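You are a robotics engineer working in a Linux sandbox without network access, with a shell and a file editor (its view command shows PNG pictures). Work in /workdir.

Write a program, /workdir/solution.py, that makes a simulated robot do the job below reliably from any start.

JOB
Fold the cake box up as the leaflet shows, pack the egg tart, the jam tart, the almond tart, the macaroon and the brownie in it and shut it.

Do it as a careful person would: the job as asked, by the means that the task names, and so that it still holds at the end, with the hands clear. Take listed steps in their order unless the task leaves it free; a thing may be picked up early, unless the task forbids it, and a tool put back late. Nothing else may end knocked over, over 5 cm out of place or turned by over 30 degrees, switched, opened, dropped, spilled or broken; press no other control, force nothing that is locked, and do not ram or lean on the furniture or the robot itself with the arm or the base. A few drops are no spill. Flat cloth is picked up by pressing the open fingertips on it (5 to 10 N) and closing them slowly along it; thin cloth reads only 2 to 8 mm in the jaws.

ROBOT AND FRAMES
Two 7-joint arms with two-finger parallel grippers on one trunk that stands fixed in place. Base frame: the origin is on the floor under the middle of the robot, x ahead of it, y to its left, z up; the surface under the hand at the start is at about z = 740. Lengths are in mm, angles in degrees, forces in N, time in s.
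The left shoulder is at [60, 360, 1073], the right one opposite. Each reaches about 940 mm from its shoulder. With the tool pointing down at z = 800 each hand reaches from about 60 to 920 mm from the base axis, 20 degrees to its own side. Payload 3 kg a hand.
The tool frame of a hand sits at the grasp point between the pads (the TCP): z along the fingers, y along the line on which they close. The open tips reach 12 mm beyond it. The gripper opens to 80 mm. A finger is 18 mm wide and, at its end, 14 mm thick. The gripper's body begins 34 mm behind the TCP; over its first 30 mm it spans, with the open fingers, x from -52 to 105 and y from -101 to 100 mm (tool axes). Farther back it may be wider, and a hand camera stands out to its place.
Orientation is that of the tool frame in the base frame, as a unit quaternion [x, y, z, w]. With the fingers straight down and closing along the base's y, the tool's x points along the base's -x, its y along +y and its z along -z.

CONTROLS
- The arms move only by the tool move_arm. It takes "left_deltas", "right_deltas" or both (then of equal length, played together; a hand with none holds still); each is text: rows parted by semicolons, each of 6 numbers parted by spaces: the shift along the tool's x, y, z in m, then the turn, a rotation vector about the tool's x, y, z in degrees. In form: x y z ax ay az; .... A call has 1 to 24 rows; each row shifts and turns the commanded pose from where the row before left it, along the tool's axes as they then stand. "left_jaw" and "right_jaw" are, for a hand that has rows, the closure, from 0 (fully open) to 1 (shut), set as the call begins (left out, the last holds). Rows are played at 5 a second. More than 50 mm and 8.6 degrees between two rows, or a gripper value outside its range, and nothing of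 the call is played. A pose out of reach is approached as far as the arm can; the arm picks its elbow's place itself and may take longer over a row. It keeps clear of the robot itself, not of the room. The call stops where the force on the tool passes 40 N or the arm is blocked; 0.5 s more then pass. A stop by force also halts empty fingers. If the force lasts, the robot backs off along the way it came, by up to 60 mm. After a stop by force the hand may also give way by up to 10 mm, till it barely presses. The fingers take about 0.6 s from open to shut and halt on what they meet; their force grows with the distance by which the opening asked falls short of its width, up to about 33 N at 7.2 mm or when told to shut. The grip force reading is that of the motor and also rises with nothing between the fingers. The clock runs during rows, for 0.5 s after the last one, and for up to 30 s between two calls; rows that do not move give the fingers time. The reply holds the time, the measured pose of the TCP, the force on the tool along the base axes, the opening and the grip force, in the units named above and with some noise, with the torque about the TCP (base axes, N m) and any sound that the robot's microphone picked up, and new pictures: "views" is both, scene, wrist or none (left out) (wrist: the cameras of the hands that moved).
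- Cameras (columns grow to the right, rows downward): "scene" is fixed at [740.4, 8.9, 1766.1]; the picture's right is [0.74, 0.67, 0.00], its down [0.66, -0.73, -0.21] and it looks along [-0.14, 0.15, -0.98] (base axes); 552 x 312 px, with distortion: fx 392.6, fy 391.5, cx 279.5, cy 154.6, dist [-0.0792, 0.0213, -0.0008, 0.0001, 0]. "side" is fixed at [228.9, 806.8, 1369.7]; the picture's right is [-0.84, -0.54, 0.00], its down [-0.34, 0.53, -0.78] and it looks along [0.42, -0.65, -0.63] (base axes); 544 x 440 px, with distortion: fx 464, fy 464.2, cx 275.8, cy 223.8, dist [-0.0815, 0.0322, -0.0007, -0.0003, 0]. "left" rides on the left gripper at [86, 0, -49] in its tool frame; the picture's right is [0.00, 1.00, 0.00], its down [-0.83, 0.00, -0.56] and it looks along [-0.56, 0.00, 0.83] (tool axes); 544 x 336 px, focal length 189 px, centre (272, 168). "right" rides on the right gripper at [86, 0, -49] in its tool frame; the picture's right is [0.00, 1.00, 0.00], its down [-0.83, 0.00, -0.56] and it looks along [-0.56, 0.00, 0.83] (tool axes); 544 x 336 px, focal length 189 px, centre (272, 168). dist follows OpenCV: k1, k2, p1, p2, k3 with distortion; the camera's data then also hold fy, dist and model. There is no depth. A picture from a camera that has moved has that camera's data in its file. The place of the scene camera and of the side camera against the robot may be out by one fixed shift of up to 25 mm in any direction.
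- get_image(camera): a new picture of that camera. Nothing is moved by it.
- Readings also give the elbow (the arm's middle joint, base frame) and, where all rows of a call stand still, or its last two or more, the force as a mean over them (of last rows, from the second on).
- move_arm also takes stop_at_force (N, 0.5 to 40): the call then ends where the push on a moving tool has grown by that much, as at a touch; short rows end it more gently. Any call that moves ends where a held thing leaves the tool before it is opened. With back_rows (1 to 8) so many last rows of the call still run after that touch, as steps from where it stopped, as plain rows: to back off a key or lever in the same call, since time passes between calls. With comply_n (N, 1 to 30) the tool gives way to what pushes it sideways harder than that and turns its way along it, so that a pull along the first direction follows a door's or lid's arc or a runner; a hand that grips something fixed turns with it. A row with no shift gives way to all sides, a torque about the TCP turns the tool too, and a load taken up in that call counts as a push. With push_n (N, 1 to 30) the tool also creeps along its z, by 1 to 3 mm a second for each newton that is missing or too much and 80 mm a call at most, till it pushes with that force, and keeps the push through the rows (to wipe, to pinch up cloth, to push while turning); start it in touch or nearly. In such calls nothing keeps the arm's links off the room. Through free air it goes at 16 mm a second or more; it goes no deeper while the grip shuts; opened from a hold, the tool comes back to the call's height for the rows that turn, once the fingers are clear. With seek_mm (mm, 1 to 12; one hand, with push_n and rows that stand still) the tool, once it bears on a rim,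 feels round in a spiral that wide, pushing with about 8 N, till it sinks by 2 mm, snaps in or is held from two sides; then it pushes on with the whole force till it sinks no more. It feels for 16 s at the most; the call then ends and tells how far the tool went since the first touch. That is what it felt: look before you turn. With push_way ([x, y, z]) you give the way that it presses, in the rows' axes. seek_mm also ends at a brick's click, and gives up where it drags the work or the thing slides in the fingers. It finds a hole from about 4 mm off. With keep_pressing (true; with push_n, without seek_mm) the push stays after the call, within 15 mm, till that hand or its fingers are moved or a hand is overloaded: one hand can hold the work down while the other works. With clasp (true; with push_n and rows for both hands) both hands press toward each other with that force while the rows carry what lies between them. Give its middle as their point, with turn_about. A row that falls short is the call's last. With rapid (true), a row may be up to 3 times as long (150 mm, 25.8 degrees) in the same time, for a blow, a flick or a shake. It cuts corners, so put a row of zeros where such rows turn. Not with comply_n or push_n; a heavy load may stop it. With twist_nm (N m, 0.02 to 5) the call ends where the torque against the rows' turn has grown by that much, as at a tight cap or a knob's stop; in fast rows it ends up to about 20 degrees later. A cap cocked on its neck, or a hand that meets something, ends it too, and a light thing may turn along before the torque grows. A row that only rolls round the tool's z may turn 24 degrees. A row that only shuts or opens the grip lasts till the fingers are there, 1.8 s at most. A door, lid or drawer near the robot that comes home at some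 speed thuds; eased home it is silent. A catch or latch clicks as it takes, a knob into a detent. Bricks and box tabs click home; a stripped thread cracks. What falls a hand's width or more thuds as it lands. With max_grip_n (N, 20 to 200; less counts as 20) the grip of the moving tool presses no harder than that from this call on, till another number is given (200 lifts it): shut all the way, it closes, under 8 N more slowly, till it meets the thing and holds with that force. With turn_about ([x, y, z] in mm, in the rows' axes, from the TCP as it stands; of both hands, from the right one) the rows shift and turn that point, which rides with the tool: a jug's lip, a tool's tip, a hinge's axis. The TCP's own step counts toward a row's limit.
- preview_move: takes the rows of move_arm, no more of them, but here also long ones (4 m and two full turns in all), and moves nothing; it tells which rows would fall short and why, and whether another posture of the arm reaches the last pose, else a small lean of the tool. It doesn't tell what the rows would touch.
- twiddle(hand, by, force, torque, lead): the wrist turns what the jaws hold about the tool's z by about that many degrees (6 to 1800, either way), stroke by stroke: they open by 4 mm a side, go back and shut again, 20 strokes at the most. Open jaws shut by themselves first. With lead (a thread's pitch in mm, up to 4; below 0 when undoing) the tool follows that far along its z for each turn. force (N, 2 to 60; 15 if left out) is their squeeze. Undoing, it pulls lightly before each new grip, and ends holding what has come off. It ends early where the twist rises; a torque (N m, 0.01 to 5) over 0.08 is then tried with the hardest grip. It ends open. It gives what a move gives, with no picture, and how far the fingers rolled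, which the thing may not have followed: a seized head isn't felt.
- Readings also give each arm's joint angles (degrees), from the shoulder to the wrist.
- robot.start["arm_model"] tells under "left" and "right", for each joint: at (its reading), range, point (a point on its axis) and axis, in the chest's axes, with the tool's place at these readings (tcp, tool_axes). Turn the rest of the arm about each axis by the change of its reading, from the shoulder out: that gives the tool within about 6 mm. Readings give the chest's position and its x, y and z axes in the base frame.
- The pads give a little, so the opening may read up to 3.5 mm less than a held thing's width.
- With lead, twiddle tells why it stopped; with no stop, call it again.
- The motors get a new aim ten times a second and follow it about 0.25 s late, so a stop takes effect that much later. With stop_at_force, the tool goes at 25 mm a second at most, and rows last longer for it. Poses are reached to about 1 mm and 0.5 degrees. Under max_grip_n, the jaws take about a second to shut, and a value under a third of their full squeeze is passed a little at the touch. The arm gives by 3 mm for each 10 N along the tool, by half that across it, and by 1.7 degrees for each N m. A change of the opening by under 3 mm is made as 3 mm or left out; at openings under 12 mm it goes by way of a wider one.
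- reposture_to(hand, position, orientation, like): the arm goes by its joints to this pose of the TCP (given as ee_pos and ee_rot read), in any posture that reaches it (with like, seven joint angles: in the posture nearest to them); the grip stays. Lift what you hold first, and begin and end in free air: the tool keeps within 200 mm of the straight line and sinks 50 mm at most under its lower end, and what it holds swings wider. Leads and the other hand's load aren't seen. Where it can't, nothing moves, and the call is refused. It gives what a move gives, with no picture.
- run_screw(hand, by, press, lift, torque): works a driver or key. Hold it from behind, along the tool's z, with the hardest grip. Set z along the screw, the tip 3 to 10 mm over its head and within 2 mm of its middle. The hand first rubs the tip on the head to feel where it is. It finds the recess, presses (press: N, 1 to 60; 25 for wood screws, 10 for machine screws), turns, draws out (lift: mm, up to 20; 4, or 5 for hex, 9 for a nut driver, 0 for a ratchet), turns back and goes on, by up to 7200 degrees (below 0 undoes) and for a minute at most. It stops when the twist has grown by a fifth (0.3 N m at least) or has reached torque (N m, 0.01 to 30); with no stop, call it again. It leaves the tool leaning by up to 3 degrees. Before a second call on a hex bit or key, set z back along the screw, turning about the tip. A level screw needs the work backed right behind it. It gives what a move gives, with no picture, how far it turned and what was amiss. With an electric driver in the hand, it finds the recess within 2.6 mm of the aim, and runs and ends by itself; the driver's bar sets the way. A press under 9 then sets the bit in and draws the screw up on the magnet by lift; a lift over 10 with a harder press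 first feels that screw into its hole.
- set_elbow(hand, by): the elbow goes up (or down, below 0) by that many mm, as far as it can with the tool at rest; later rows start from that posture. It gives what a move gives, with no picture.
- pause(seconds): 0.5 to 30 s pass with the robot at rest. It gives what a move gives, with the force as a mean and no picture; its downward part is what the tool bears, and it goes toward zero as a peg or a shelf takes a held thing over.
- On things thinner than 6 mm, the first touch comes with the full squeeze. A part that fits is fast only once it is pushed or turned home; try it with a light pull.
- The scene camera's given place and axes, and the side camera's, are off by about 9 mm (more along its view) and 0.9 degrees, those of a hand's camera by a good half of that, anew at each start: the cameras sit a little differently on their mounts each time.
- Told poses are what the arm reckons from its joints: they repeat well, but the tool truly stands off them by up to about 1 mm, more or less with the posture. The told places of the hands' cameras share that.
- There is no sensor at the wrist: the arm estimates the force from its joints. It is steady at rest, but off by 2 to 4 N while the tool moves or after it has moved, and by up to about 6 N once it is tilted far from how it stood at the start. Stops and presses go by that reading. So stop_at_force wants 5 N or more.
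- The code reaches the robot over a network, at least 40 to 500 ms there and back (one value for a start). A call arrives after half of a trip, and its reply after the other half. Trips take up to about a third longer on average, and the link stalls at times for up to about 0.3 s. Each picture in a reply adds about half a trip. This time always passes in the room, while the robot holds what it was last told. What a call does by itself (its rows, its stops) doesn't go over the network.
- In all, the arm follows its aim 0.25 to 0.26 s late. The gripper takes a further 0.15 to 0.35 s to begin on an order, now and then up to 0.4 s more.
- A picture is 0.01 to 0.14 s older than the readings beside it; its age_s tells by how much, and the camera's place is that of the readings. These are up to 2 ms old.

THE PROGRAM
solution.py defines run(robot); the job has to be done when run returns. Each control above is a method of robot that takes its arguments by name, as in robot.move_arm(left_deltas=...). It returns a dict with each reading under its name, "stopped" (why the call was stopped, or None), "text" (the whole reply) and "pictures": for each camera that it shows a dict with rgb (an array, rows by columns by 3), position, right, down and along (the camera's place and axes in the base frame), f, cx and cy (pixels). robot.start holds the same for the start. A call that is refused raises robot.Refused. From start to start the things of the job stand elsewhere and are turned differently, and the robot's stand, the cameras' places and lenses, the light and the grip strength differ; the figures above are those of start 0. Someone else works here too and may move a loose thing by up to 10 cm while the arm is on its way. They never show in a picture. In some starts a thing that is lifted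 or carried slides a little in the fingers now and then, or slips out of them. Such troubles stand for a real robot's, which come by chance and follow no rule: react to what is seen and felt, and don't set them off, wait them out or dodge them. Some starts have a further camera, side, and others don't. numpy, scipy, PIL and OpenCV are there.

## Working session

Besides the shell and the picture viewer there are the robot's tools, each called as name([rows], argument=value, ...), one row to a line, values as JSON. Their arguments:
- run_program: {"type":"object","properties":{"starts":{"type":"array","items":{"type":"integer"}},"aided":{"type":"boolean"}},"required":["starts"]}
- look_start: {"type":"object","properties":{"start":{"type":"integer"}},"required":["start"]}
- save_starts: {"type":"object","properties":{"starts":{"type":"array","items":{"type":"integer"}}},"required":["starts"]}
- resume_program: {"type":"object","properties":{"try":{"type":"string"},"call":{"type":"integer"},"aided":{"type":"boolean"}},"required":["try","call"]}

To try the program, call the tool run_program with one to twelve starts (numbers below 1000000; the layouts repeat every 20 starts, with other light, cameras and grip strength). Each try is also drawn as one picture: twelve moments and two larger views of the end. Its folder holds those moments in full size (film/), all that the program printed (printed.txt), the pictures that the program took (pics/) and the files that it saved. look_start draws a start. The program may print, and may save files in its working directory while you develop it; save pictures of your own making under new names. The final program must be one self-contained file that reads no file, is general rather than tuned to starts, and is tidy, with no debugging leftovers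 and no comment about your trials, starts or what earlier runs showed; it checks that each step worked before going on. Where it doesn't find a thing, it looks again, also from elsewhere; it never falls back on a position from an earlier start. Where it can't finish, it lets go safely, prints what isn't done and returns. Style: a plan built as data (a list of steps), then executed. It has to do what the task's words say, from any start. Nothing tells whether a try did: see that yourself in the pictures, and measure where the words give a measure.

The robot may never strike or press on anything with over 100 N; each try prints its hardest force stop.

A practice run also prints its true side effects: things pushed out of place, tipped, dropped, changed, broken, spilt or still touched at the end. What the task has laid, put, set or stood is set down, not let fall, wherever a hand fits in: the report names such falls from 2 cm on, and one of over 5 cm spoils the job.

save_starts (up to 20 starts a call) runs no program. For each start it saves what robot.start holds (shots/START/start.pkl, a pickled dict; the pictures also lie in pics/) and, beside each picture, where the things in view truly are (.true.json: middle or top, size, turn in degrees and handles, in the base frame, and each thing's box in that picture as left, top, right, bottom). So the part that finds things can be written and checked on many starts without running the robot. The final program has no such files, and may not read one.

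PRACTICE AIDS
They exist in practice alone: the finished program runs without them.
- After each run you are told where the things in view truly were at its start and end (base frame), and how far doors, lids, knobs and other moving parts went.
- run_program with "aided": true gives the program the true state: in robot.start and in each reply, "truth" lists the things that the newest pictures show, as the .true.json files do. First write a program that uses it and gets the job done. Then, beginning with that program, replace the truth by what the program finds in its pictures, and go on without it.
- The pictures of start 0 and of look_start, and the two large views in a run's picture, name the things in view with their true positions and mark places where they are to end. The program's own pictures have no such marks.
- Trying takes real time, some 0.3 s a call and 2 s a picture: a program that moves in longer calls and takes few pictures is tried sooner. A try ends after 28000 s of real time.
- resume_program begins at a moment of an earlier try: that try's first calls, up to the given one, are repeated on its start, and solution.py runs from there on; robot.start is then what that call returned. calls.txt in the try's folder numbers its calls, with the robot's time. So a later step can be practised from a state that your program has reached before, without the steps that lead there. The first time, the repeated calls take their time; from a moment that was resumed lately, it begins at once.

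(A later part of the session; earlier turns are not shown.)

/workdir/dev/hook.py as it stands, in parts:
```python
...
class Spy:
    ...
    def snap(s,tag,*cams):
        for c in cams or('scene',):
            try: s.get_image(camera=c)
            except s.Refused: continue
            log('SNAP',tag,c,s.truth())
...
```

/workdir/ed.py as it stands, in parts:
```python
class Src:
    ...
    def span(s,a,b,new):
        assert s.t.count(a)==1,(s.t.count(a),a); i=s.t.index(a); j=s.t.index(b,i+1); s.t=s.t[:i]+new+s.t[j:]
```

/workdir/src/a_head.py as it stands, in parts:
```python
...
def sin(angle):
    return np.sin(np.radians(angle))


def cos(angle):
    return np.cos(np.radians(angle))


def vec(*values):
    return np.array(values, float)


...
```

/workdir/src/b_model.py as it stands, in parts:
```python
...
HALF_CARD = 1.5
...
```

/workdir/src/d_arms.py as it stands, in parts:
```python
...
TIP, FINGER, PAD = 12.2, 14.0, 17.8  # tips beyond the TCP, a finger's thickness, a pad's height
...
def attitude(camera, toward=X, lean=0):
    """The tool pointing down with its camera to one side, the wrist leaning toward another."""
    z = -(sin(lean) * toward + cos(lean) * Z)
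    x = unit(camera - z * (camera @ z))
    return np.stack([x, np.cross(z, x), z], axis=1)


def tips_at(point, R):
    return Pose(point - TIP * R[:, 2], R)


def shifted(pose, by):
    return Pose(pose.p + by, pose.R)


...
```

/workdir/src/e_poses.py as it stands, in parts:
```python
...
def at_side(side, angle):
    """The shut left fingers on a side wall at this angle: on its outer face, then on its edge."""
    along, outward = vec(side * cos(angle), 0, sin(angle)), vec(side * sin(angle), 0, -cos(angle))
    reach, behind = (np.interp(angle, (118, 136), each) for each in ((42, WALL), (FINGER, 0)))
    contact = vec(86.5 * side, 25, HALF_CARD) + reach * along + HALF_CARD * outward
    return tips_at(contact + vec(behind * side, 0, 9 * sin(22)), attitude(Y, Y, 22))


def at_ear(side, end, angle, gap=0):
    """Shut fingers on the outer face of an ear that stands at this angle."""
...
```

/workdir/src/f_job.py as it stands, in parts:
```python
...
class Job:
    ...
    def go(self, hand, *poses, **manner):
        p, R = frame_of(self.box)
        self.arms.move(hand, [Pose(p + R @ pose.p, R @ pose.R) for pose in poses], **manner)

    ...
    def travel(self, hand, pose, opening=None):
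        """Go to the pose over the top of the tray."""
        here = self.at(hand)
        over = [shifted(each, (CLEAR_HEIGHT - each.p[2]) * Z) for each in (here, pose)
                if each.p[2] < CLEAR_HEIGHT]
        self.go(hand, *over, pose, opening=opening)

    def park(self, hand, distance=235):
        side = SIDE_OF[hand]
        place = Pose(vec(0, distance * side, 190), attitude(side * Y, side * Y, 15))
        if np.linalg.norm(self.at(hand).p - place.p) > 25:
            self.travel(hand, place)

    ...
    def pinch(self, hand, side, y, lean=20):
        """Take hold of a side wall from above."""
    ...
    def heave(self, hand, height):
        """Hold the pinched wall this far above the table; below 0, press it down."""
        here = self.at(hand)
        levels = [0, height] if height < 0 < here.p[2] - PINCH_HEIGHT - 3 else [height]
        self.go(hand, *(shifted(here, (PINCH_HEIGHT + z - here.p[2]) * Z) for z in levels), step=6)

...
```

```bash
cd /workdir && sed -n 420,700p src/f_job.py; ./lg 050_start10 2 200 | tail -n +121
```

```text
            if self.arms.push("right") > 15:
                break
        self.go("right", *(under_panel(-1, top + 22 * X, angle, 40, 45)
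                           for angle in np.linspace(last - 15, 100, 8)))
        self.go("right", shifted(self.at("right"), vec(0, -70, 30)), step=15)
        self.park("right", 235 + self.box["y"] - self.place(PACK_GAP)[1])
        self.slide("left", *self.place(PACK_GAP))
        self.unpinch("left")
        if not self.front_is_locked() and sum(self.box[name] for name in FRONT) < 95:
            raise Trouble("the front wall is not up")

    def front_is_locked(self):
        """Look at the front wall: it springs well back unless the tabs hold it."""
        self.box["wall top"] = 52.0
        self.look(front_wall=(0, 90), inner_wall=(-50, 100))
        if self.box["front wall"] > 78:
            self.box.update(zip([*FRONT, "left front ear", "right front ear"], (90, 81, 99, 90, 90)))
        return self.box["front wall"] > 78

    def lock_front(self):
        """Press the inner wall down and squeeze it against the front wall: the tabs click in."""
        wall, elevation = self.box["front wall"], sum(self.box[name] for name in FRONT)
        if wall > 78:
            return
        pin = tips_at(vec(0, 215, 3), attitude(Y, Y, 12))
        self.travel("left", shifted(pin, 10 * Z), opening=0)
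        self.go("left", self.pressed("left", pin, 7), step=4)
        y, z = on_inner_wall(wall, elevation)
        self.travel("right", astride_front(y - 8, z + 40, 54), opening=54)
        self.go("right", astride_front(y - 8, z + 6, 54), step=15)
        self.go("right", *(astride_front(*on_inner_wall(*stage), 54)
                           for stage in np.linspace((wall, elevation), (87, 190), 6)), step=5)
        for dip in (22, 35, 47, 58, 68, 78):
            y, z = -84.8 + 39.5 * cos(dip - 2), 49.5 - 39.5 * sin(dip - 2)
            self.go("right", astride_front(y, z, y + 93.5), opening=y + 93.5, step=3)
        self.arms.clicks = 0
        self.go("right", *[astride_front(-83, 12, 8)] * 3, opening=0)
        for _ in range(5):
            # The tabs scrape over the base: rocking the hand eases them along.
            if self.arms.opening("right") > 12.5:
                self.go("right", astride_front(-94, 15, 0), step=2)
            if self.arms.clicks < 2:
                self.go("right", astride_front(-88.3, 8, 0), step=2)
        self.go("right", astride_front(-88.3, 12, 0), opening=30)
        self.go("right", astride_front(-88.3, 70, 0), step=15)
        if self.arms.clicks < 2:
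            self.go("right", *[self.at("right")] * 3, opening=0)
            self.go("right", self.pressed("right", astride_front(-88.3, 51.5, 0), 9), step=3)
        self.park("right")
        if not self.front_is_locked():
            raise Trouble("the tabs are not in their slots")

    # ------------------------------------------------------------ the back wall and the lid

    def hold_tray(self):
        if "right" not in self.pinching:
            self.park("left")
            self.pinch("right", -1, -25, lean=30)
            self.heave("right", -5)

    def get_under_lid(self, x, y):
        """Lift the tray by a side wall and set it down with the lid on the left fingers."""
        self.hold_tray()
        entry = tips_at(vec(x, y, 9), attitude(-Y, Y, 50))
        self.travel("left", drawn_back(entry, 55), opening=0)
        self.heave("right", 44)
        self.go("left", entry, step=9)
        self.heave("right", -6)

    def raise_back(self):
        if self.box["back wall"] > 20:
            return
        self.get_under_lid(-50, 341)
        self.go("left", *lid_sweep(-50, [
            (2, 4, 195, 50), (18, 33, 192, 55), (28, 66, 188, 62), (28, 92, 175, 70),
            (32, 97, 110, 70), (42, 102, 60, 68), (56, 108, 32, 62), (72, 118, 14, 55),
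            (84, 120, 0, 50), (91, 100, -6, 50), (70, 100, 10, 60), (45, 90, 60, 70),
            (35, 75, 170, 70), (20, 35, 235, 60)]))
        self.go("left", shifted(self.at("left"), 110 * Z))
        self.box.update({"back wall": 36.0, "lid": 22.0})
        self.look(210, back_wall=(0, 60), lid=(0, 48))
        if self.box["back wall"] < 15:
            raise Trouble("the back wall is not up")

    def hook_lid_flap(self, name, top):
        """Hook a wing or the flap while the lid is in the air, then fold it with the lid pinned."""
        fold = FOLDS[name]
        wall, elevation = self.box["back wall"], self.box["back wall"] + self.box["lid"]

        def on_lid(wall, elevation, out):
            wide = fold._replace(stand=fold.stand - 3 - out)
            foot = wide.hinge + wide.stand * wide.inward + 2 * HALF_CARD * Z
            pose = swung(fork(wide, -22, 80), foot, X, 0.8 * max(elevation - 8, 0) * abs(fold.inward[1]))
            return shifted(pose, inside_lid(foot, wall, elevation) - foot)
        foot = fold.hinge + (fold.stand - 3) * fold.inward
        low = np.degrees(np.arcsin(33 / (foot - BACK_HINGE)[1]))
        lying = inside_lid(foot, wall, elevation)[2] < 42
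        first = (low + 12, low + 12) if lying else (wall + 9, elevation + 17)
        self.travel("left", shifted(on_lid(*first, 15), 50 * Z), opening=80)
        if lying:
            self.heave("right", 45)
        self.go("left", *(on_lid(*stage, 15) for stage in np.linspace(first, (low, low), 11)), step=17)
        self.go("left", on_lid(low, low, 0), step=5)
        if lying:
            self.heave("right", -5)
        self.lift_hooked("left", fold, top)

    def fold_lid_flap(self, name):
        def bend(top):
            self.hold_tray()
            if self.box[name] < 45:
                self.hook_lid_flap(name, top)
            else:
                self.bend_further(name, top)
            self.box.update({"back wall": 2.0, "lid": 4.0, name: SPRING_BACK * top})
            self.look_for(210, "left", {"back wall": (0, 24), "lid": (0, 24), name: (0, 120)})
        self.settle(name, bend)

    def prop_lid(self):
        """Leave the left fingers under the lid, so that the filled tray need not be lifted."""
        self.get_under_lid(-30, 296)
        self.unpinch("right")
        self.lid_propped = True
        self.look(-40, "right", back_wall=(0, 12), lid=(0, 12))

    # ------------------------------------------------------------ the pastries

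    def over(self, foot, camera, height):
        """The right hand above a pastry; it leans a little where the arm is stretched."""
        back = (SHOULDER["right"] - foot) * (1, 1, 0)
        lean = np.clip((np.linalg.norm(back) - 778) / 3.2, 0, 15)
        return Pose(foot + (22 + height) * Z, attitude(heading(camera), unit(back), lean))

    def in_tray(self, foot):
        return np.all(np.abs(self.in_box_frame(Pose(foot, np.eye(3))).p[:2]) < 80)

    def spot(self, name, view, around, span):
        """The pastry in this view, standing on the board, on the table or in the box."""
        pastry = find_pastry(self.box, view, name, around, span)
        if pastry:
            fit(pastry, [view], outline(name), {"x": 8, "y": 8, "z": 6, "yaw": 5}, (3, 2, 2))
            level = (TABLE + 2 * HALF_CARD if self.in_tray(frame_of(pastry).p)
                     else BOARD if pastry["z"] > TABLE + 3 else TABLE)
            sight = frame_of(pastry).p + PASTRIES[name].height * Z - view.camera(pastry).p
            pastry.update(zip("xyz", frame_of(pastry).p + sight * (level - pastry["z"]) / sight[2]))
            fit(pastry, [view], outline(name), {"x": 5, "y": 5, "yaw": 5}, (3, 2))
        return pastry

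    def find_again(self, name):
        """Look for the pastry where it was last seen, then from further off."""
        last = self.pastries[name]
        for offset, camera, span in (((0, 0, 100), 200, 110), ((0, 0, 200), 250, 200),
                                     ((-70, 90, 220), 180, 240), ((-40, -90, 220), 180, 240)):
            self.travel("right", self.in_box_frame(self.over(last + vec(*offset[:2], 0), camera, offset[2])))
            view = self.arms.view("right")
            for other, foot in self.pastries.items():
                seen = find_pastry(self.box, view, other, foot, 60, 0.5) if other != name else None
                if seen:
                    self.pastries[other] = frame_of(seen).p
            pastry = self.spot(name, view, last, span)
            if pastry:
                return pastry
        raise Trouble(f"the {name} is not to be seen")

    def grasp_heading(self, name, pastry):
        """The heading of the camera at which the fingers have the most room."""
        width, slot = PASTRIES[name].width, PASTRIES[name].slot[2] + self.box["yaw"]
        others = [foot for other, foot in self.pastries.items() if other != name]

        def merit(camera):
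            fingers = frame_of(pastry).p + np.outer((1, -1), heading(camera + 90)) * (width / 2 + 13)
            room = min((np.linalg.norm(finger - foot) for finger in fingers for foot in others), default=99)
            return min(room, 52) - 0.03 * abs(camera - slot)
        if name == "brownie":
            return max((180 + wrap(pastry["yaw"], 90) + turns for turns in (0, 90)), key=merit)
        return max(np.arange(130, 310, 10), key=merit)

    def held(self, name):
        """The pastry's foot point against the TCP, if the camera shows it between the fingers."""
        view = self.arms.view("right")
        foot = view.tool.p - 22 * Z
        pastry = {**self.box, **dict(zip("xyz", foot)),
                  "yaw": np.degrees(np.arctan2(view.tool.R[1, 0], view.tool.R[0, 0]))}
        fit(pastry, [view], outline(name), {"x": 3, "y": 3, "z": 2}, (10, 6, 3, 2))
        if colour_match(pastry, view, name, frame_of(pastry).p[None])[0] > 0.25:
            return frame_of(pastry).p - view.tool.p
        raise Trouble(f"the {name} is not in the fingers")

    def pick(self, name):
        width, grip = PASTRIES[name].width, PASTRIES[name].grip
        pastry = self.find_again(name)
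        for _ in range(4):
            foot, camera = frame_of(pastry).p, self.grasp_heading(name, pastry)
            self.arms.move("right", [self.over(foot, camera, 65)], opening=width + 12)
            self.arms.move("right", [self.over(foot, camera, 42)])
            pastry = self.spot(name, self.arms.view("right"), foot, 45) or self.find_again(name)
            self.pastries[name] = frame_of(pastry).p
            if np.linalg.norm(self.pastries[name] - foot) < 6:
                break
        else:
            raise Trouble(f"the {name} does not stay in one place")
        foot = self.pastries[name]
        if name == "brownie":
            camera += wrap(pastry["yaw"] - camera, 90)
        self.arms.move("right", [self.over(foot, camera, height) for height in (30, 0)], step=10)
        self.arms.move("right", [self.over(foot, camera, 0)] * 4, opening=grip)
        self.arms.move("right", [self.over(foot, camera, height) for height in (3, 8, 16, 24)])
        self.held(name)

    def pack(self, name):
        width, _, grip, _, (x, y, camera) = PASTRIES[name]
        self.pick(name)
        carry = Pose(vec(x, y, 84), attitude(heading(camera)))
        here = self.at("right")
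        self.go("right", shifted(here, (84 - here.p[2]) * Z), step=10)
        self.go("right", carry, step=20, swivel=6)
        offset = frame_of(self.box).R.T @ self.held(name)
        down = Pose(vec(x, y, 2 * HALF_CARD + 1) - np.clip(offset, (-8, -8, -30), (8, 8, -21)), carry.R)
        self.go("right", shifted(down, 35 * Z), down, step=9)
        self.go("right", down, down, opening=width + 3)
        self.pastries[name] = frame_of(self.box).p + frame_of(self.box).R @ vec(x, y, 2 * HALF_CARD)
        self.go("right", *(shifted(down, z * Z) for z in (8, 18, 30, 55, 90)))
        pastry = self.spot(name, self.arms.view("right"), self.pastries[name], 30)
        if not pastry or np.linalg.norm(frame_of(pastry).p - self.pastries[name]) > 7:
            raise Trouble(f"the {name} does not stand in its place")

    # ------------------------------------------------------------ shutting

    def shut(self):
        """Swing the lid over, push its flap in behind the front wall and press it home."""
        x = -30
        pin = tips_at(vec(-20, -88.5, 51.5) + 9 * vec(0, cos(35), sin(35)), attitude(-Y, -Y, 35))
        self.travel("right", shifted(pin, 8 * Z), opening=60)
        self.go("right", self.pressed("right", pin, 6), step=3)
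        self.go("left", *lid_sweep(x, [(3, 5, 155, 50), (22, 35, 152, 55), (48, 68, 148, 62),
                                       (64, 89, 135, 70), (80, 108, 120, 68), (90, 128, 110, 57)]))
        self.go("right", shifted(pin, 5 * Z), step=4)
        R = attitude(-Y, -Y, 30)

        def corner_at(y, z):
            return tips_at(vec(20, y, z) + 9 * R[:, 0], R)
        self.go("right", corner_at(-170, 70), opening=0)
        self.go("left", *lid_sweep(x, [(90, 128, 110, 57), (90, 145, 110, 48), (90, 163, 110, 42)]))
        self.go("right", corner_at(-112, 78))
        self.go("right", corner_at(-100, 78), corner_at(-74.5, 68), step=4)
        self.go("left", *lid_sweep(x, [(90, 163, 110, 42), (90, 169, 110, 40)]), step=3)
        self.go("right", corner_at(-90, 66), step=4)
        self.go("right", corner_at(-170, 90))
        self.go("left", *lid_sweep(x, [(90, 169, 110, 40), (90, 181, 110, 40)]), step=3)
        self.go("left", *(shifted(self.at("left"), z * Z) for z in (3, 6, 12, 25, 50)))
        self.park("right")
        self.box.update({"back wall": 90.0, "lid": 88.0})
        self.look(back_wall=(66, 96), lid=(54, 96))
        self.park("left")
        if self.box["back wall"] + self.box["lid"] < 174:
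            raise Trouble("the lid is not shut")


def mount_errors(hand):
    return dict(zip(MOUNT[hand], (8, 8, 8, 1, 1, 1)))

 164 t286 pic left picture:751<look_for:763<bend:1004
LOOK est [601.2, 111.6] 0.3 LS=83 RS=62 agree 0.81 cpu 0.2
 tru [602.0, 111.0, 742.0] 0.0 FW=1 LB=-3 LF=-2 LS=82 RF=-1 RS=65
 165 t290 l park:695<bend:993 n14 p[0. 234.7 190.2] F[-0.2 -1.4 0.1] o0/33 
 166 t292 r pinch:706<bend:994 n7 p[-86.1 -77.6 81.5] F[-0.1 2.2 0.3] o54/0 
 167 t294 r pinch:707<bend:994<set_side_upright:1005 n4 p[-86. -58.7 40.8] F[0.7 1.6 0.4] o54/0 
 168 t296 r pinch:709<bend:994<set_side_upright:1005 n4 p[-85.8 -58.9 41.2] F[0.1 1.4 0.9] o3/44 
 169 t297 r heave:715<bend:995<set_side_upright:1005 n2 p[-85.2 -58.7 41.1] F[-3.8 -0.9 16.3] o3/44 
 170 t300 l bend:997<set_side_upright:1005 n9 p[129.6 29.6 81.5] F[0.7 -0.5 0.1] o0/33 
 171 t302 l bend:998<set_side_upright:1005 n3 p[129.5 29. 46.5] F[0.4 -1.4 -0.7] o0/33 
 172 t307 l bend:999<set_side_upright:1005 n21 p[51. 36.2 41.3] F[18.1 8.3 4.8] o0/32 
 173 t310 l bend:1000<set_side_upright:1005 n11 p[110.4 30.6 122.9] F[-0.2 -1.3 -0.4] o0/32 
 174 t312 r unpinch:726<bend:1002<set_side_upright:1005 n1 p[-84.1 -57.9 40.8] F[1. 1.1 -0.4] o40/0 
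 175 t313 r unpinch:727<bend:1002<set_side_upright:1005 n3 p[-85.3 -84.3 87.8] F[0.4 1.4 0.1] o40/0 
 176 t315 r park:695<bend:1003 n7 p[0.2 -234.9 190.6] F[-0.2 3.6 -1.1] o40/0 
 177 t319 l picture:750<look_for:763 n14 p[-45.1 0.3 165.4] F[1.3 -0.1 -0.5] o0/33 
 178 t319 pic left picture:751<look_for:763<bend:1004
LOOK est [602.9, 112.5] 0.5 LS=83 RS=62 agree 0.81 cpu 0.2
 tru [604.0, 112.0, 742.0] 0.0 FW=1 LB=-3 LF=-2 LS=82 RF=-2 RS=66
 179 t324 l park:695<let_go:735 n14 p[0. 235.1 190.8] F[-0.7 -1.2 -0.1] o0/32 
```

```bash
cd /workdir && ls runs | tail -8; ls runs/050_start10 runs/050_start10/film; cat runs/050_start10/printed.txt | tail -20; cat dev/hook.py; cat dev/w3.py; cat build
```

```text
045_start3
046_start3
047_start3
048_start3
049_start10
049_start11
049_start12
050_start10
runs/050_start10:
calls.txt
film
film.png
log.txt
pics
printed.txt
solution.py
states.pkl

runs/050_start10/film:
00_0s.png
01_25s.png
02_53s.png
03_71s.png
04_89s.png
05_107s.png
06_136s.png
07_162s.png
08_190s.png
09_225s.png
10_290s.png
11_324s.png
Could not set the right side upright: the right side springs back to 62 degrees
FAILED at step 5 call 179


# ================= dev hook =================
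import sys, pickle, time, base64
np.set_printoptions(precision=1, suppress=True, linewidth=220)
SH={'left side':'LS','right side':'RS','left front ear':'LF','right front ear':'RF','left back ear':'LB','right back ear':'RB','front wall':'FW','wall top':'WT','inner wall':'IW','back wall':'BW','lid':'LID','left lid wing':'LW','right lid wing':'RW','lid flap':'FL'}
LOG=open('log.txt','w')
def log(*a): print(*a,file=LOG,flush=True)
def where():
    f=sys._getframe(1); out=[]
    while f:
        n=f.f_code.co_name
        if f.f_globals is globals() and n not in('move','go','call','where','run','carry_out','view','lf','settle'): out.append(f'{n}:{f.f_lineno}')
        f=f.f_back
    return '<'.join(out[:3])
class Spy:
    def __init__(s,robot,n=0):
        s.r=robot; s.start=robot.start; s.Refused=robot.Refused; s.n=n; s.job=None; s.T={}; s.seen={}; s.clock=0; s.last=robot.start
    def __getattr__(s,name):
        def call(**k):
            try: r=getattr(s.r,name)(**k)
            except s.Refused as e:
                log('REFUSED',name,where(),str(e)[:200]); raise
            s.n+=1; s.clock=r.get('clock',s.clock); s.last=r
            if 'truth' in r and r.get('pictures'):
                s.seen={t['name']:t for t in r['truth']}; s.T.update(s.seen)
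            if name in('move_arm','set_elbow','reposture_to'):
              for h in('left','right'):
                if h+'_deltas' not in k and k.get('hand')!=h: continue
                p,R=frame_of(s.job.box); q=R.T@(np.array(r[h+'_ee_pos'])-p)
                notes=[l[:160] for l in r['text'].split('\n') if not l.startswith(('clock','left_','right_','chest','left joints allow','right joints allow','stops so far','stopped in'))]
                log(f"  {s.n} t{s.clock:.0f} {h[0]} {where()} n{k.get(h+'_deltas','').count(';')+1} p{q} F{R.T@np.array(r[h+'_contact_force'])} o{r[h+'_opening']:.0f}/{r[h+'_grasp_force']:.0f} q{np.round(r[h+'_joint angles']).astype(int)}",'STOP '+str(r['stopped'])[:80] if r['stopped'] else '',*notes)
              if WATCH and any(w in where() for w in WATCH) and name=='move_arm':
                for c in WATCHCAM: s.snap('',c)
            elif name=='get_image' and 'snap' not in where(): log(f"  {s.n} t{s.clock:.0f} pic {k['camera']} {where()}")
            return r
        return call
    def truth(s):
        b=s.seen.get('cake box',{})
        return f"{b.get('centre')} {b.get('yaw')} tilt{b.get('tilt')} "+' '.join(f"{SH[n[9:]]}={s.seen[n]['now']:.0f}" for n in sorted(s.seen) if n[9:] in SH and abs(s.seen[n]['now'])>0.5)
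    def snap(s,tag,*cams):
        for c in cams or('scene',):
            try: s.get_image(camera=c)
            except s.Refused: continue
            log('SNAP',tag,c,s.truth())
def est(b): return f"[{b['x']:.1f}, {b['y']:.1f}] {b['yaw']:.1f} "+' '.join(f'{SH[h]}={b[h]:.0f}' for h in sorted(HINGES) if abs(b[h])>0.5)
_lf=Job.look_for
def lf(s,*a):
    t=time.process_time()
    try:
        v=_lf(s,*a); log('LOOK est',est(s.box),f'agree {agreement(s.box,[v],card(PANELS),100):.2f} cpu {time.process_time()-t:.1f}'); return v
    finally:
        if s.arms.robot.seen: log('     tru',s.arms.robot.truth())
Job.look_for=lf
_spot=Job.spot
def sp(s,name,*a):
    r=_spot(s,name,*a); t=s.arms.robot.seen.get(name,{})
    log('SPOT',name,r and np.array([r[k] for k in('x','y','z','yaw')]),'tru',t.get('centre'),t.get('yaw'),t.get('tilt')); return r
Job.spot=sp
_held=Job.held
def hd(s,name):
    r=None
    try: r=_held(s,name); return r
    finally:
        t=s.arms.robot.seen.get(name,{})
        log('HELD',name,r,'tru',t and np.array(t['centre'])-s.arms.measured('right').p,t.get('tilt'))
Job.held=hd
def dump(job): return {**{k:v for k,v in vars(job).items() if k!='arms'},'aim':{h:tuple(p) for h,p in job.arms.aim.items()},'reply':{k:v for k,v in job.arms.reply.items() if k.startswith(('left_','right_'))}}
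WATCH=(); WATCHCAM=("right",); STATE=None; FIRST=0; LAST=99; CALL=0
def run(robot):
    spy=Spy(robot,CALL); states={}
    if STATE: d=pickle.loads(base64.b64decode(STATE)); spy.start=d.pop('reply')
    job=spy.job=Job(spy)
    if STATE:
        job.arms.aim={h:Pose(*p) for h,p in d.pop('aim').items()}; vars(job).update(d)
    for number,step in enumerate(PLAN):
        if number<FIRST: continue
        states[number]=(spy.n,pickle.dumps(dump(job))); pickle.dump(states,open('states.pkl','wb'))
        if number>LAST: break
        log(f'STEP {number} call {spy.n} t{spy.clock:.0f} {step.what}')
        if not carry_out(job,step):
            print('FAILED at step',number,'call',spy.n); return
        if number==0: log('edge',job.edge,'pastries',job.pastries,'est',est(job.box),np.array([job.box[k] for k in MOUNT['left']+MOUNT['right']]))
    if EXPERIMENT: EXPERIMENT(job,spy)
    print('done, calls',spy.n)
EXPERIMENT=None
WATCH=('lift_hooked',); WATCHCAM=('left',)
#!/usr/bin/env python3
"""build [final] | [last=N] [from=runs/DIR:STEP] [exp=name]"""
import sys,glob,pickle,base64
src=''.join(open(f).read() for f in sorted(glob.glob('/workdir/src/[a-g]_*.py')))
o=dict(a.split('=') for a in sys.argv[1:] if '=' in a)
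if 'final' not in sys.argv:
    src+=open('/workdir/dev/hook.py').read()
    if 'last' in o: src+=f"LAST={o['last']}\n"
    if 'from' in o:
        d,s=o['from'].split(':'); n,st=pickle.load(open(f'/workdir/runs/{d}/states.pkl','rb'))[int(s)]
        src+=f"STATE={base64.b64encode(st)!r}; FIRST={s}; CALL={n}\n"; print('resume',d,'call',n)
    if 'exp' in o: src+=open(f"/workdir/dev/{o['exp']}.py").read()
compile(src,'solution.py','exec'); open('/workdir/solution.py','w').write(src)
```

View /workdir/runs/050_start10/film.png

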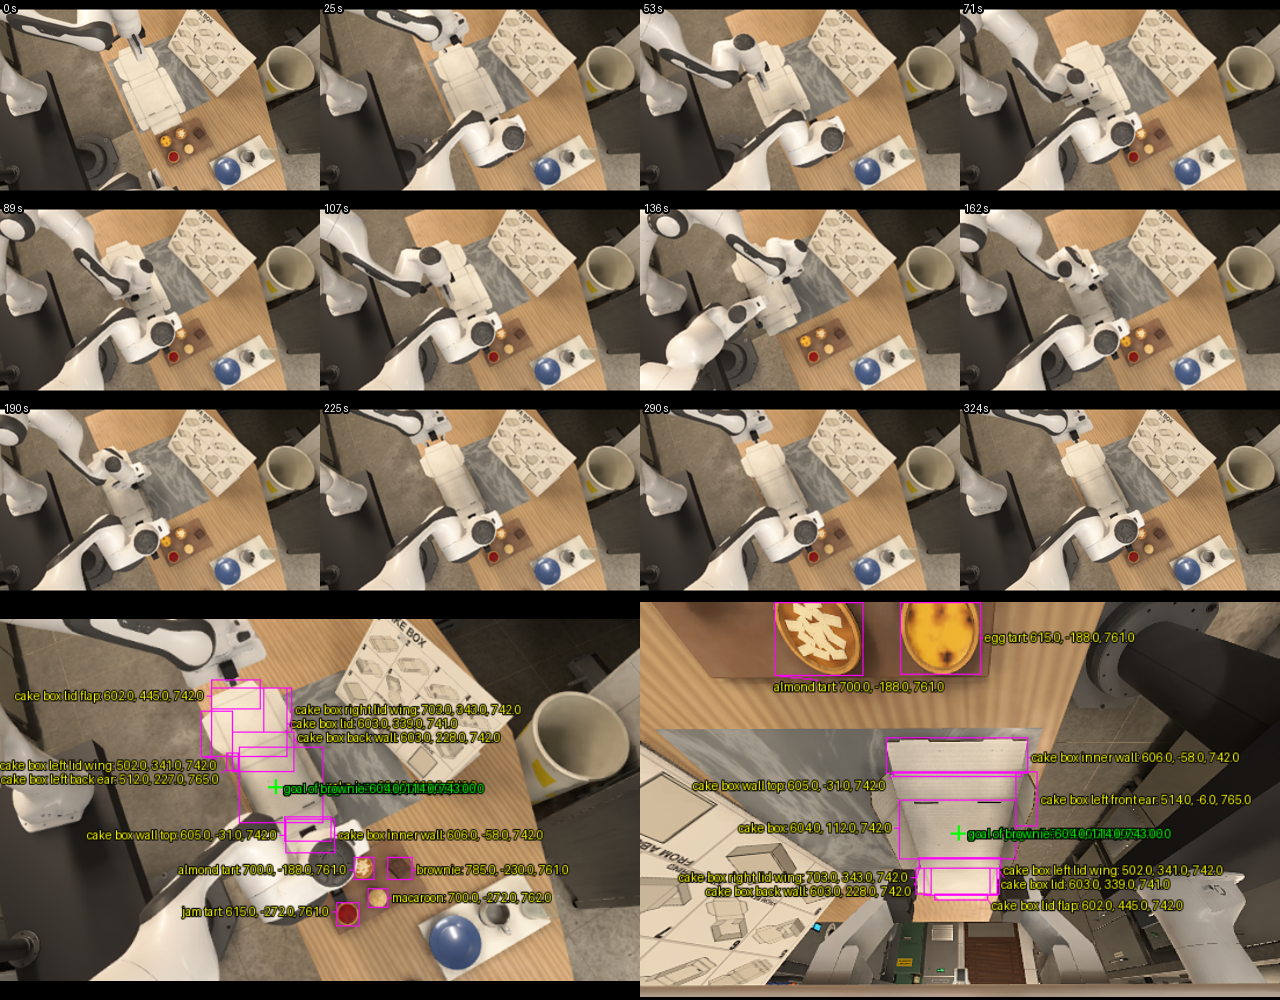

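```bash
cd /workdir && cat > dev/w4.py <<'EOF'
def _exp(job,spy):
    s=job; side=1; name='right side'; top=155
    s.park("left"); s.pinch("right", -side, -58, lean=25); s.heave("right", -7)
    start = s.box[name] - 14
    s.travel("left", shifted(at_side(side, start), 35 * Z), opening=0)
    s.go("left", at_side(side, start), step=12); spy.snap('start','left')
    for a in (80,100,112,122,130,138,146,155,155,140,125,110,95,78):
        s.go("left", at_side(side,a), step=4); spy.snap(f'a{a}','left')
    s.go("left",*(shifted(at_side(side, 78), z * Z) for z in (12, 35, 65))); spy.snap('up','left')
EXPERIMENT=_exp; LAST=4
EOF
./build from=050_start10:5 exp=w4
```

```text
resume 050_start10 call 150
```

resume_program(try="050_start10", call=150, aided=true)

```text
start 10: the program ran to its end; ended at 299 s after 38 calls; force stops 0; side effects: tart box left side is still touched; picture: runs/051_start10/film.png
truly, at the start (base frame, mm): cake box middle [660.0, 58.0, 741.0], turned 0.0 degrees; egg tart middle [615.0, -188.0, 761.0], turned -90.0 degrees; cake box inside top [660.0, 60.0, 743.0], turned 0.0 degrees; jam tart middle [615.0, -272.0, 761.0], turned -86.0 degrees; almond tart middle [700.0, -188.0, 761.0], turned -82.0 degrees; macaroon middle [700.0, -272.0, 762.0], turned -78.0 degrees; brownie middle [785.0, -230.0, 761.0], turned -74.0 degrees; brown pastry board middle [700.0, -230.0, 745.0], turned -90.0 degrees; cake box back wall middle [661.0, 174.0, 741.0], turned to -0.0 degrees (shut 90.0, open 0.0); cake box left back ear middle [551.0, 175.0, 741.0], turned to 0.0 degrees (shut 90.0, open 0.0); cake box lid middle [662.0, 285.0, 741.0], turned to 0.0 degrees (shut 90.0, open 0.0); cake box right back ear middle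 [772.0, 173.0, 741.0], turned to 0.0 degrees (shut 90.0, open 0.0); cake box left lid wing middle [561.0, 289.0, 741.0], turned to 0.0 degrees (shut 90.0, open 0.0); red napkin middle [668.0, -627.0, 768.0], its own corners [[647.0, -597.0, 741.0], [666.0, -751.0, 741.0], [764.0, -563.0, 767.0], [682.0, -478.0, 749.0]], 21% lying open; cake box left side middle [550.0, 59.0, 741.0], turned to 0.0 degrees (shut 90.0, open 0.0); cake box right lid wing middle [763.0, 287.0, 741.0], turned to 0.0 degrees (shut 90.0, open 0.0)
truly, at the end (base frame, mm): cake box middle [597.0, 112.0, 742.0], turned 1.0 degrees; egg tart middle [615.0, -188.0, 761.0], turned -90.0 degrees; cake box inside top [597.0, 114.0, 743.0], turned 1.0 degrees; jam tart middle [615.0, -272.0, 761.0], turned -86.0 degrees; almond tart middle [700.0, -188.0, 761.0], turned -82.0 degrees; macaroon middle [700.0, -272.0, 762.0], turned -78.0 degrees; brownie middle [785.0, -230.0, 761.0], turned -74.0 degrees; cake box left side middle [511.0, 111.0, 766.0], turned to 90.1 degrees (shut 90.0, open 0.0); cake box left front ear middle [512.0, -7.0, 766.0], turned to -2.2 degrees (shut 90.0, open 0.0); cake box right side middle [692.0, 114.0, 764.0], turned to 69.5 degrees (shut 90.0, open 0.0); cake box front wall middle [600.0, -3.0, 742.0], turned to 0.3 degrees (shut 90.0, open 0.0); cake box wall top middle [600.0, -31.0, 742.0], turned to -0.0 degrees (shut 90.0, open 0.0); cake box right back ear middle [691.0, 229.0, 764.0], turned to -1.2 degrees (shut 90.0, open 0.0); cake box inner wall middle [601.0, -58.0, 742.0], turned to -0.0 degrees (shut 90.0, open 0.0); cake box left back ear middle [507.0, 226.0, 765.0], turned to -2.6 degrees (shut 90.0, open 0.0); cake box right front ear middle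 [695.0, -3.0, 764.0], turned to -1.2 degrees (shut 90.0, open 0.0)
truly, parts that move: cake box back wall turns from 90 (shut) to 0 (open) degrees: -0 at the start, -0.2 to 0.9 on the way, 0.1 at the end; cake box left back ear turns from 90 (shut) to 0 (open) degrees: 0 at the start, -11.6 to 0 on the way, -2.6 at the end; cake box lid turns from 90 (shut) to 0 (open) degrees: 0 at the start, 0 to 0.2 on the way, -0 at the end; cake box right back ear turns from 90 (shut) to 0 (open) degrees: 0 at the start, -13.9 to 0.1 on the way, -1.2 at the end; cake box left lid wing turns from 90 (shut) to 0 (open) degrees: 0 at the start, 0 to 0 on the way, 0 at the end; cake box left side turns from 90 (shut) to 0 (open) degrees: 0 at the start, 0 to 143.1 on the way, 90.1 at the end; cake box right lid wing turns from 90 (shut) to 0 (open) degrees: 0 at the start, 0 to 0.4 on the way, 0.4 at the end; cake box left front ear turns from 90 (shut) to 0 (open) degrees: -1.3 at the start, -11.4 to -1 on the way, -2.2 at the end
done, calls 188
```

```bash
cd /workdir && cut -c1-170 runs/051_start10/log.txt | sed 's/ q\[.*//' | tail -40
```

```text
  151 t257 l travel:689<park:695<_exp:1448 n14 p[  0.3 234.8 189.6] F[-0.5 -1.3 -0.8] o0/32
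  152 t259 r travel:689<pinch:706<_exp:1448 n7 p[-86.3 -77.4  81.7] F[-0.5  1.8  1. ] o54/0
  153 t261 r pinch:707<_exp:1448 n4 p[-86.5 -58.9  41.2] F[0.7 0.1 1. ] o54/0
  154 t263 r pinch:709<_exp:1448 n4 p[-86.  -58.7  41.3] F[0.6 1.6 0.2] o3/44
  155 t264 r heave:715<_exp:1448 n2 p[-85.6 -58.4  41.5] F[-3.3 -0.7 16.1] o3/44
  156 t267 l travel:689<_exp:1450 n9 p[124.7  28.5  86.3] F[ 0.3 -1.6 -0.1] o0/33
  157 t268 l _exp:1451 n3 p[124.6  29.5  51.4] F[ 0.1 -0.1  0.1] o0/32
SNAP start left [600.0, 111.0, 742.0] 0.0 tilt0 LF=-2 LS=90 RS=71
  159 t271 l _exp:1453 n5 p[109.3  29.4  58.3] F[ 2.3 -0.3 -0.1] o0/33
SNAP a80 left [600.0, 111.0, 742.0] 0.0 tilt1 LF=-2 LS=91 RS=81
  161 t273 l _exp:1453 n4 p[95.2 29.5 58.1] F[ 2.3 -0.7  0.9] o0/33
SNAP a100 left [600.0, 111.0, 742.0] 0.0 tilt0 LF=-2 LS=90 RS=99
  163 t275 l _exp:1453 n3 p[86.8 29.8 56.3] F[4.1 1.2 0.8] o0/33
SNAP a112 left [600.0, 111.0, 742.0] 0.0 tilt1 LF=-2 LS=91 RS=111
  165 t277 l _exp:1453 n3 p[77.1 30.2 55.4] F[ 4.5  0.2 -0.6] o0/33
SNAP a122 left [600.0, 111.0, 744.0] 1.0 tilt2 LF=-2 LS=92 RS=124
  167 t279 l _exp:1453 n4 p[65.9 31.2 54.3] F[8.7 2.1 1.4] o0/33
SNAP a130 left [598.0, 112.0, 747.0] 1.0 tilt4 BW=1 FW=1 LF=-2 LS=94 RB=-3 RF=-3 RS=137
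  169 t280 l _exp:1453 n3 p[57.8 32.7 53.7] F[14.8  3.9  3.4] o0/33
SNAP a138 left [595.0, 114.0, 747.0] 3.0 tilt4 BW=1 FW=1 LF=-2 LS=96 RB=-8 RF=-8 RS=141
  171 t282 l _exp:1453 n2 p[53.7 32.6 48.9] F[14.1  3.   3. ] o0/33
SNAP a146 left [602.0, 109.0, 742.0] 0.0 tilt0 LF=-2 LS=89 RB=-1 RF=-1 RS=132
  173 t284 l _exp:1453 n2 p[48.8 31.1 47.6] F[-1.9 -1.9 12.6] o0/0
SNAP a155 left [600.0, 110.0, 742.0] 0.0 tilt0 LF=-2 LS=89 RB=-4 RF=-4 RS=139
  175 t286 l _exp:1453 n1 p[48.4 31.2 46.6] F[-2.8 -2.  10.8] o0/0
SNAP a155 left [601.0, 110.0, 742.0] 0.0 tilt0 LF=-2 LS=89 RB=-8 RF=-7 RS=140
  177 t288 l _exp:1453 n4 p[55.7 31.3 54.1] F[-1.7 -1.3  4.5] o0/0
SNAP a140 left [600.0, 110.0, 742.0] 0.0 tilt0 LF=-2 LS=89 RB=-1 RF=-1 RS=128
  179 t290 l _exp:1453 n6 p[77.  31.4 62.9] F[-0.1 -2.7 11.7] o0/0
SNAP a125 left [600.0, 110.0, 742.0] 0.0 tilt0 LF=-2 LS=89 RB=-1 RF=-1 RS=100
  181 t293 l _exp:1453 n5 p[93.3 31.3 62.9] F[1.3 1.4 5. ] o0/1
SNAP a110 left [599.0, 110.0, 742.0] 0.0 tilt0 LF=-2 LS=90 RB=-1 RF=-1 RS=79
  183 t294 l _exp:1453 n3 p[103.3  32.   61.9] F[-0.8 -0.4  0.5] o0/0
SNAP a95 left [598.0, 112.0, 742.0] 1.0 tilt0 LF=-2 LS=90 RB=-1 RF=-1 RS=71
  185 t296 l _exp:1453 n4 p[115.8  32.5  61. ] F[-0.  -0.7 -0.1] o0/0
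SNAP a78 left [597.0, 112.0, 742.0] 1.0 tilt0 LF=-2 LS=90 RB=-1 RF=-1 RS=69
  187 t298 l _exp:1454 n3 p[114.7  32.4 126.2] F[ 0.2  0.4 -1. ] o0/0
SNAP up left [597.0, 112.0, 742.0] 1.0 tilt0 LB=-3 LF=-2 LS=90 RB=-1 RF=-1 RS=70
```

```bash
cd /workdir
python - <<'EOF'
from ed import Src
with Src('e') as s:
    s.span('def at_side(', 'def at_ear(', '''def at_side(side, angle):
    """The shut left fingers on the outer face of a side wall that stands at this angle."""
    along, outward = vec(side * cos(angle), 0, sin(angle)), vec(side * sin(angle), 0, -cos(angle))
    contact = vec(86.5 * side, 25, HALF_CARD) + 39 * along + HALF_CARD * outward
    return tips_at(contact + vec(FINGER * side, 0, 9 * sin(22)), attitude(Y, Y, 22))


''')
EOF
cat ed.py; grep -n -A8 'def at_side' src/e_poses.py; sed -i 's/for a in (80,100,112,122,130,138,146,155,155,140,125,110,95,78)/for a in (90,112,125,135,145,155,160,140,120,100,78)/' dev/w4.py; ./build from=050_start10:5 exp=w4
```

```text
class Src:
    def __init__(s,n): import glob; s.p=glob.glob(f'/workdir/src/{n}_*.py')[0]; s.t=open(s.p).read()
    def __enter__(s): return s
    def __exit__(s,e,*a):
        if e is None: open(s.p,'w').write(s.t)
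    def rep(s,a,b,n=1):
        assert s.t.count(a)==n or (n==0 and a in s.t),(s.t.count(a),a); s.t=s.t.replace(a,b)
    def span(s,a,b,new):
        assert s.t.count(a)==1,(s.t.count(a),a); i=s.t.index(a); j=s.t.index(b,i+1); s.t=s.t[:i]+new+s.t[j:]
47:def at_side(side, angle):
48-    """The shut left fingers on the outer face of a side wall that stands at this angle."""
49-    along, outward = vec(side * cos(angle), 0, sin(angle)), vec(side * sin(angle), 0, -cos(angle))
50-    contact = vec(86.5 * side, 25, HALF_CARD) + 39 * along + HALF_CARD * outward
51-    return tips_at(contact + vec(FINGER * side, 0, 9 * sin(22)), attitude(Y, Y, 22))
52-
53-
54-def at_ear(side, end, angle, gap=0):
55-    """Shut fingers on the outer face of an ear that stands at this angle."""
resume 050_start10 call 150
```

resume_program(try="050_start10", call=150, aided=true)

```text
start 10: the program ran to its end; ended at 293 s after 32 calls; force stops 0; side effects: tart box left side is still touched; picture: runs/052_start10/film.png
truly, at the start (base frame, mm): cake box middle [660.0, 58.0, 741.0], turned 0.0 degrees; egg tart middle [615.0, -188.0, 761.0], turned -90.0 degrees; cake box inside top [660.0, 60.0, 743.0], turned 0.0 degrees; jam tart middle [615.0, -272.0, 761.0], turned -86.0 degrees; almond tart middle [700.0, -188.0, 761.0], turned -82.0 degrees; macaroon middle [700.0, -272.0, 762.0], turned -78.0 degrees; brownie middle [785.0, -230.0, 761.0], turned -74.0 degrees; brown pastry board middle [700.0, -230.0, 745.0], turned -90.0 degrees; cake box back wall middle [661.0, 174.0, 741.0], turned to -0.0 degrees (shut 90.0, open 0.0); cake box left back ear middle [551.0, 175.0, 741.0], turned to 0.0 degrees (shut 90.0, open 0.0); cake box lid middle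 [662.0, 285.0, 741.0], turned to 0.0 degrees (shut 90.0, open 0.0); cake box right back ear middle [772.0, 173.0, 741.0], turned to 0.0 degrees (shut 90.0, open 0.0); cake box left lid wing middle [561.0, 289.0, 741.0], turned to 0.0 degrees (shut 90.0, open 0.0); red napkin middle [668.0, -627.0, 768.0], its own corners [[647.0, -597.0, 741.0], [666.0, -751.0, 741.0], [764.0, -563.0, 767.0], [682.0, -478.0, 749.0]], 21% lying open; cake box left side middle [550.0, 59.0, 741.0], turned to 0.0 degrees (shut 90.0, open 0.0); cake box right lid wing middle [763.0, 287.0, 741.0], turned to 0.0 degrees (shut 90.0, open 0.0)
truly, at the end (base frame, mm): cake box middle [601.0, 110.0, 742.0], turned 0.0 degrees; egg tart middle [615.0, -188.0, 761.0], turned -90.0 degrees; cake box inside top [601.0, 112.0, 743.0], turned 0.0 degrees; jam tart middle [615.0, -272.0, 761.0], turned -86.0 degrees; almond tart middle [700.0, -188.0, 761.0], turned -82.0 degrees; macaroon middle [700.0, -272.0, 762.0], turned -78.0 degrees; brownie middle [785.0, -230.0, 761.0], turned -74.0 degrees; cake box left side middle [514.0, 110.0, 766.0], turned to 89.7 degrees (shut 90.0, open 0.0); cake box left front ear middle [514.0, -7.0, 766.0], turned to -2.2 degrees (shut 90.0, open 0.0); cake box right side middle [691.0, 111.0, 765.0], turned to 82.8 degrees (shut 90.0, open 0.0); cake box front wall middle [602.0, -5.0, 742.0], turned to 0.1 degrees (shut 90.0, open 0.0); cake box wall top middle [602.0, -33.0, 742.0], turned to -0.0 degrees (shut 90.0, open 0.0); cake box right back ear middle [691.0, 226.0, 765.0], turned to -2.7 degrees (shut 90.0, open 0.0); cake box inner wall middle [602.0, -60.0, 742.0], turned to 0.0 degrees (shut 90.0, open 0.0); cake box left back ear middle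 [513.0, 225.0, 765.0], turned to -2.6 degrees (shut 90.0, open 0.0); cake box right front ear middle [692.0, -7.0, 765.0], turned to -2.4 degrees (shut 90.0, open 0.0)
truly, parts that move: cake box back wall turns from 90 (shut) to 0 (open) degrees: -0 at the start, -0 to 0.4 on the way, -0 at the end; cake box left back ear turns from 90 (shut) to 0 (open) degrees: 0 at the start, -2.6 to 0 on the way, -2.6 at the end; cake box lid turns from 90 (shut) to 0 (open) degrees: 0 at the start, 0 to 0 on the way, 0 at the end; cake box right back ear turns from 90 (shut) to 0 (open) degrees: 0 at the start, -13.3 to 0.1 on the way, -2.7 at the end; cake box left lid wing turns from 90 (shut) to 0 (open) degrees: 0 at the start, 0 to 0 on the way, 0 at the end; cake box left side turns from 90 (shut) to 0 (open) degrees: 0 at the start, 0 to 91 on the way, 89.7 at the end; cake box right lid wing turns from 90 (shut) to 0 (open) degrees: 0 at the start, 0 to 0.4 on the way, 0.4 at the end; cake box left front ear turns from 90 (shut) to 0 (open) degrees: -2.3 at the start, -2.3 to -2.2 on the way, -2.2 at the end
done, calls 182
```

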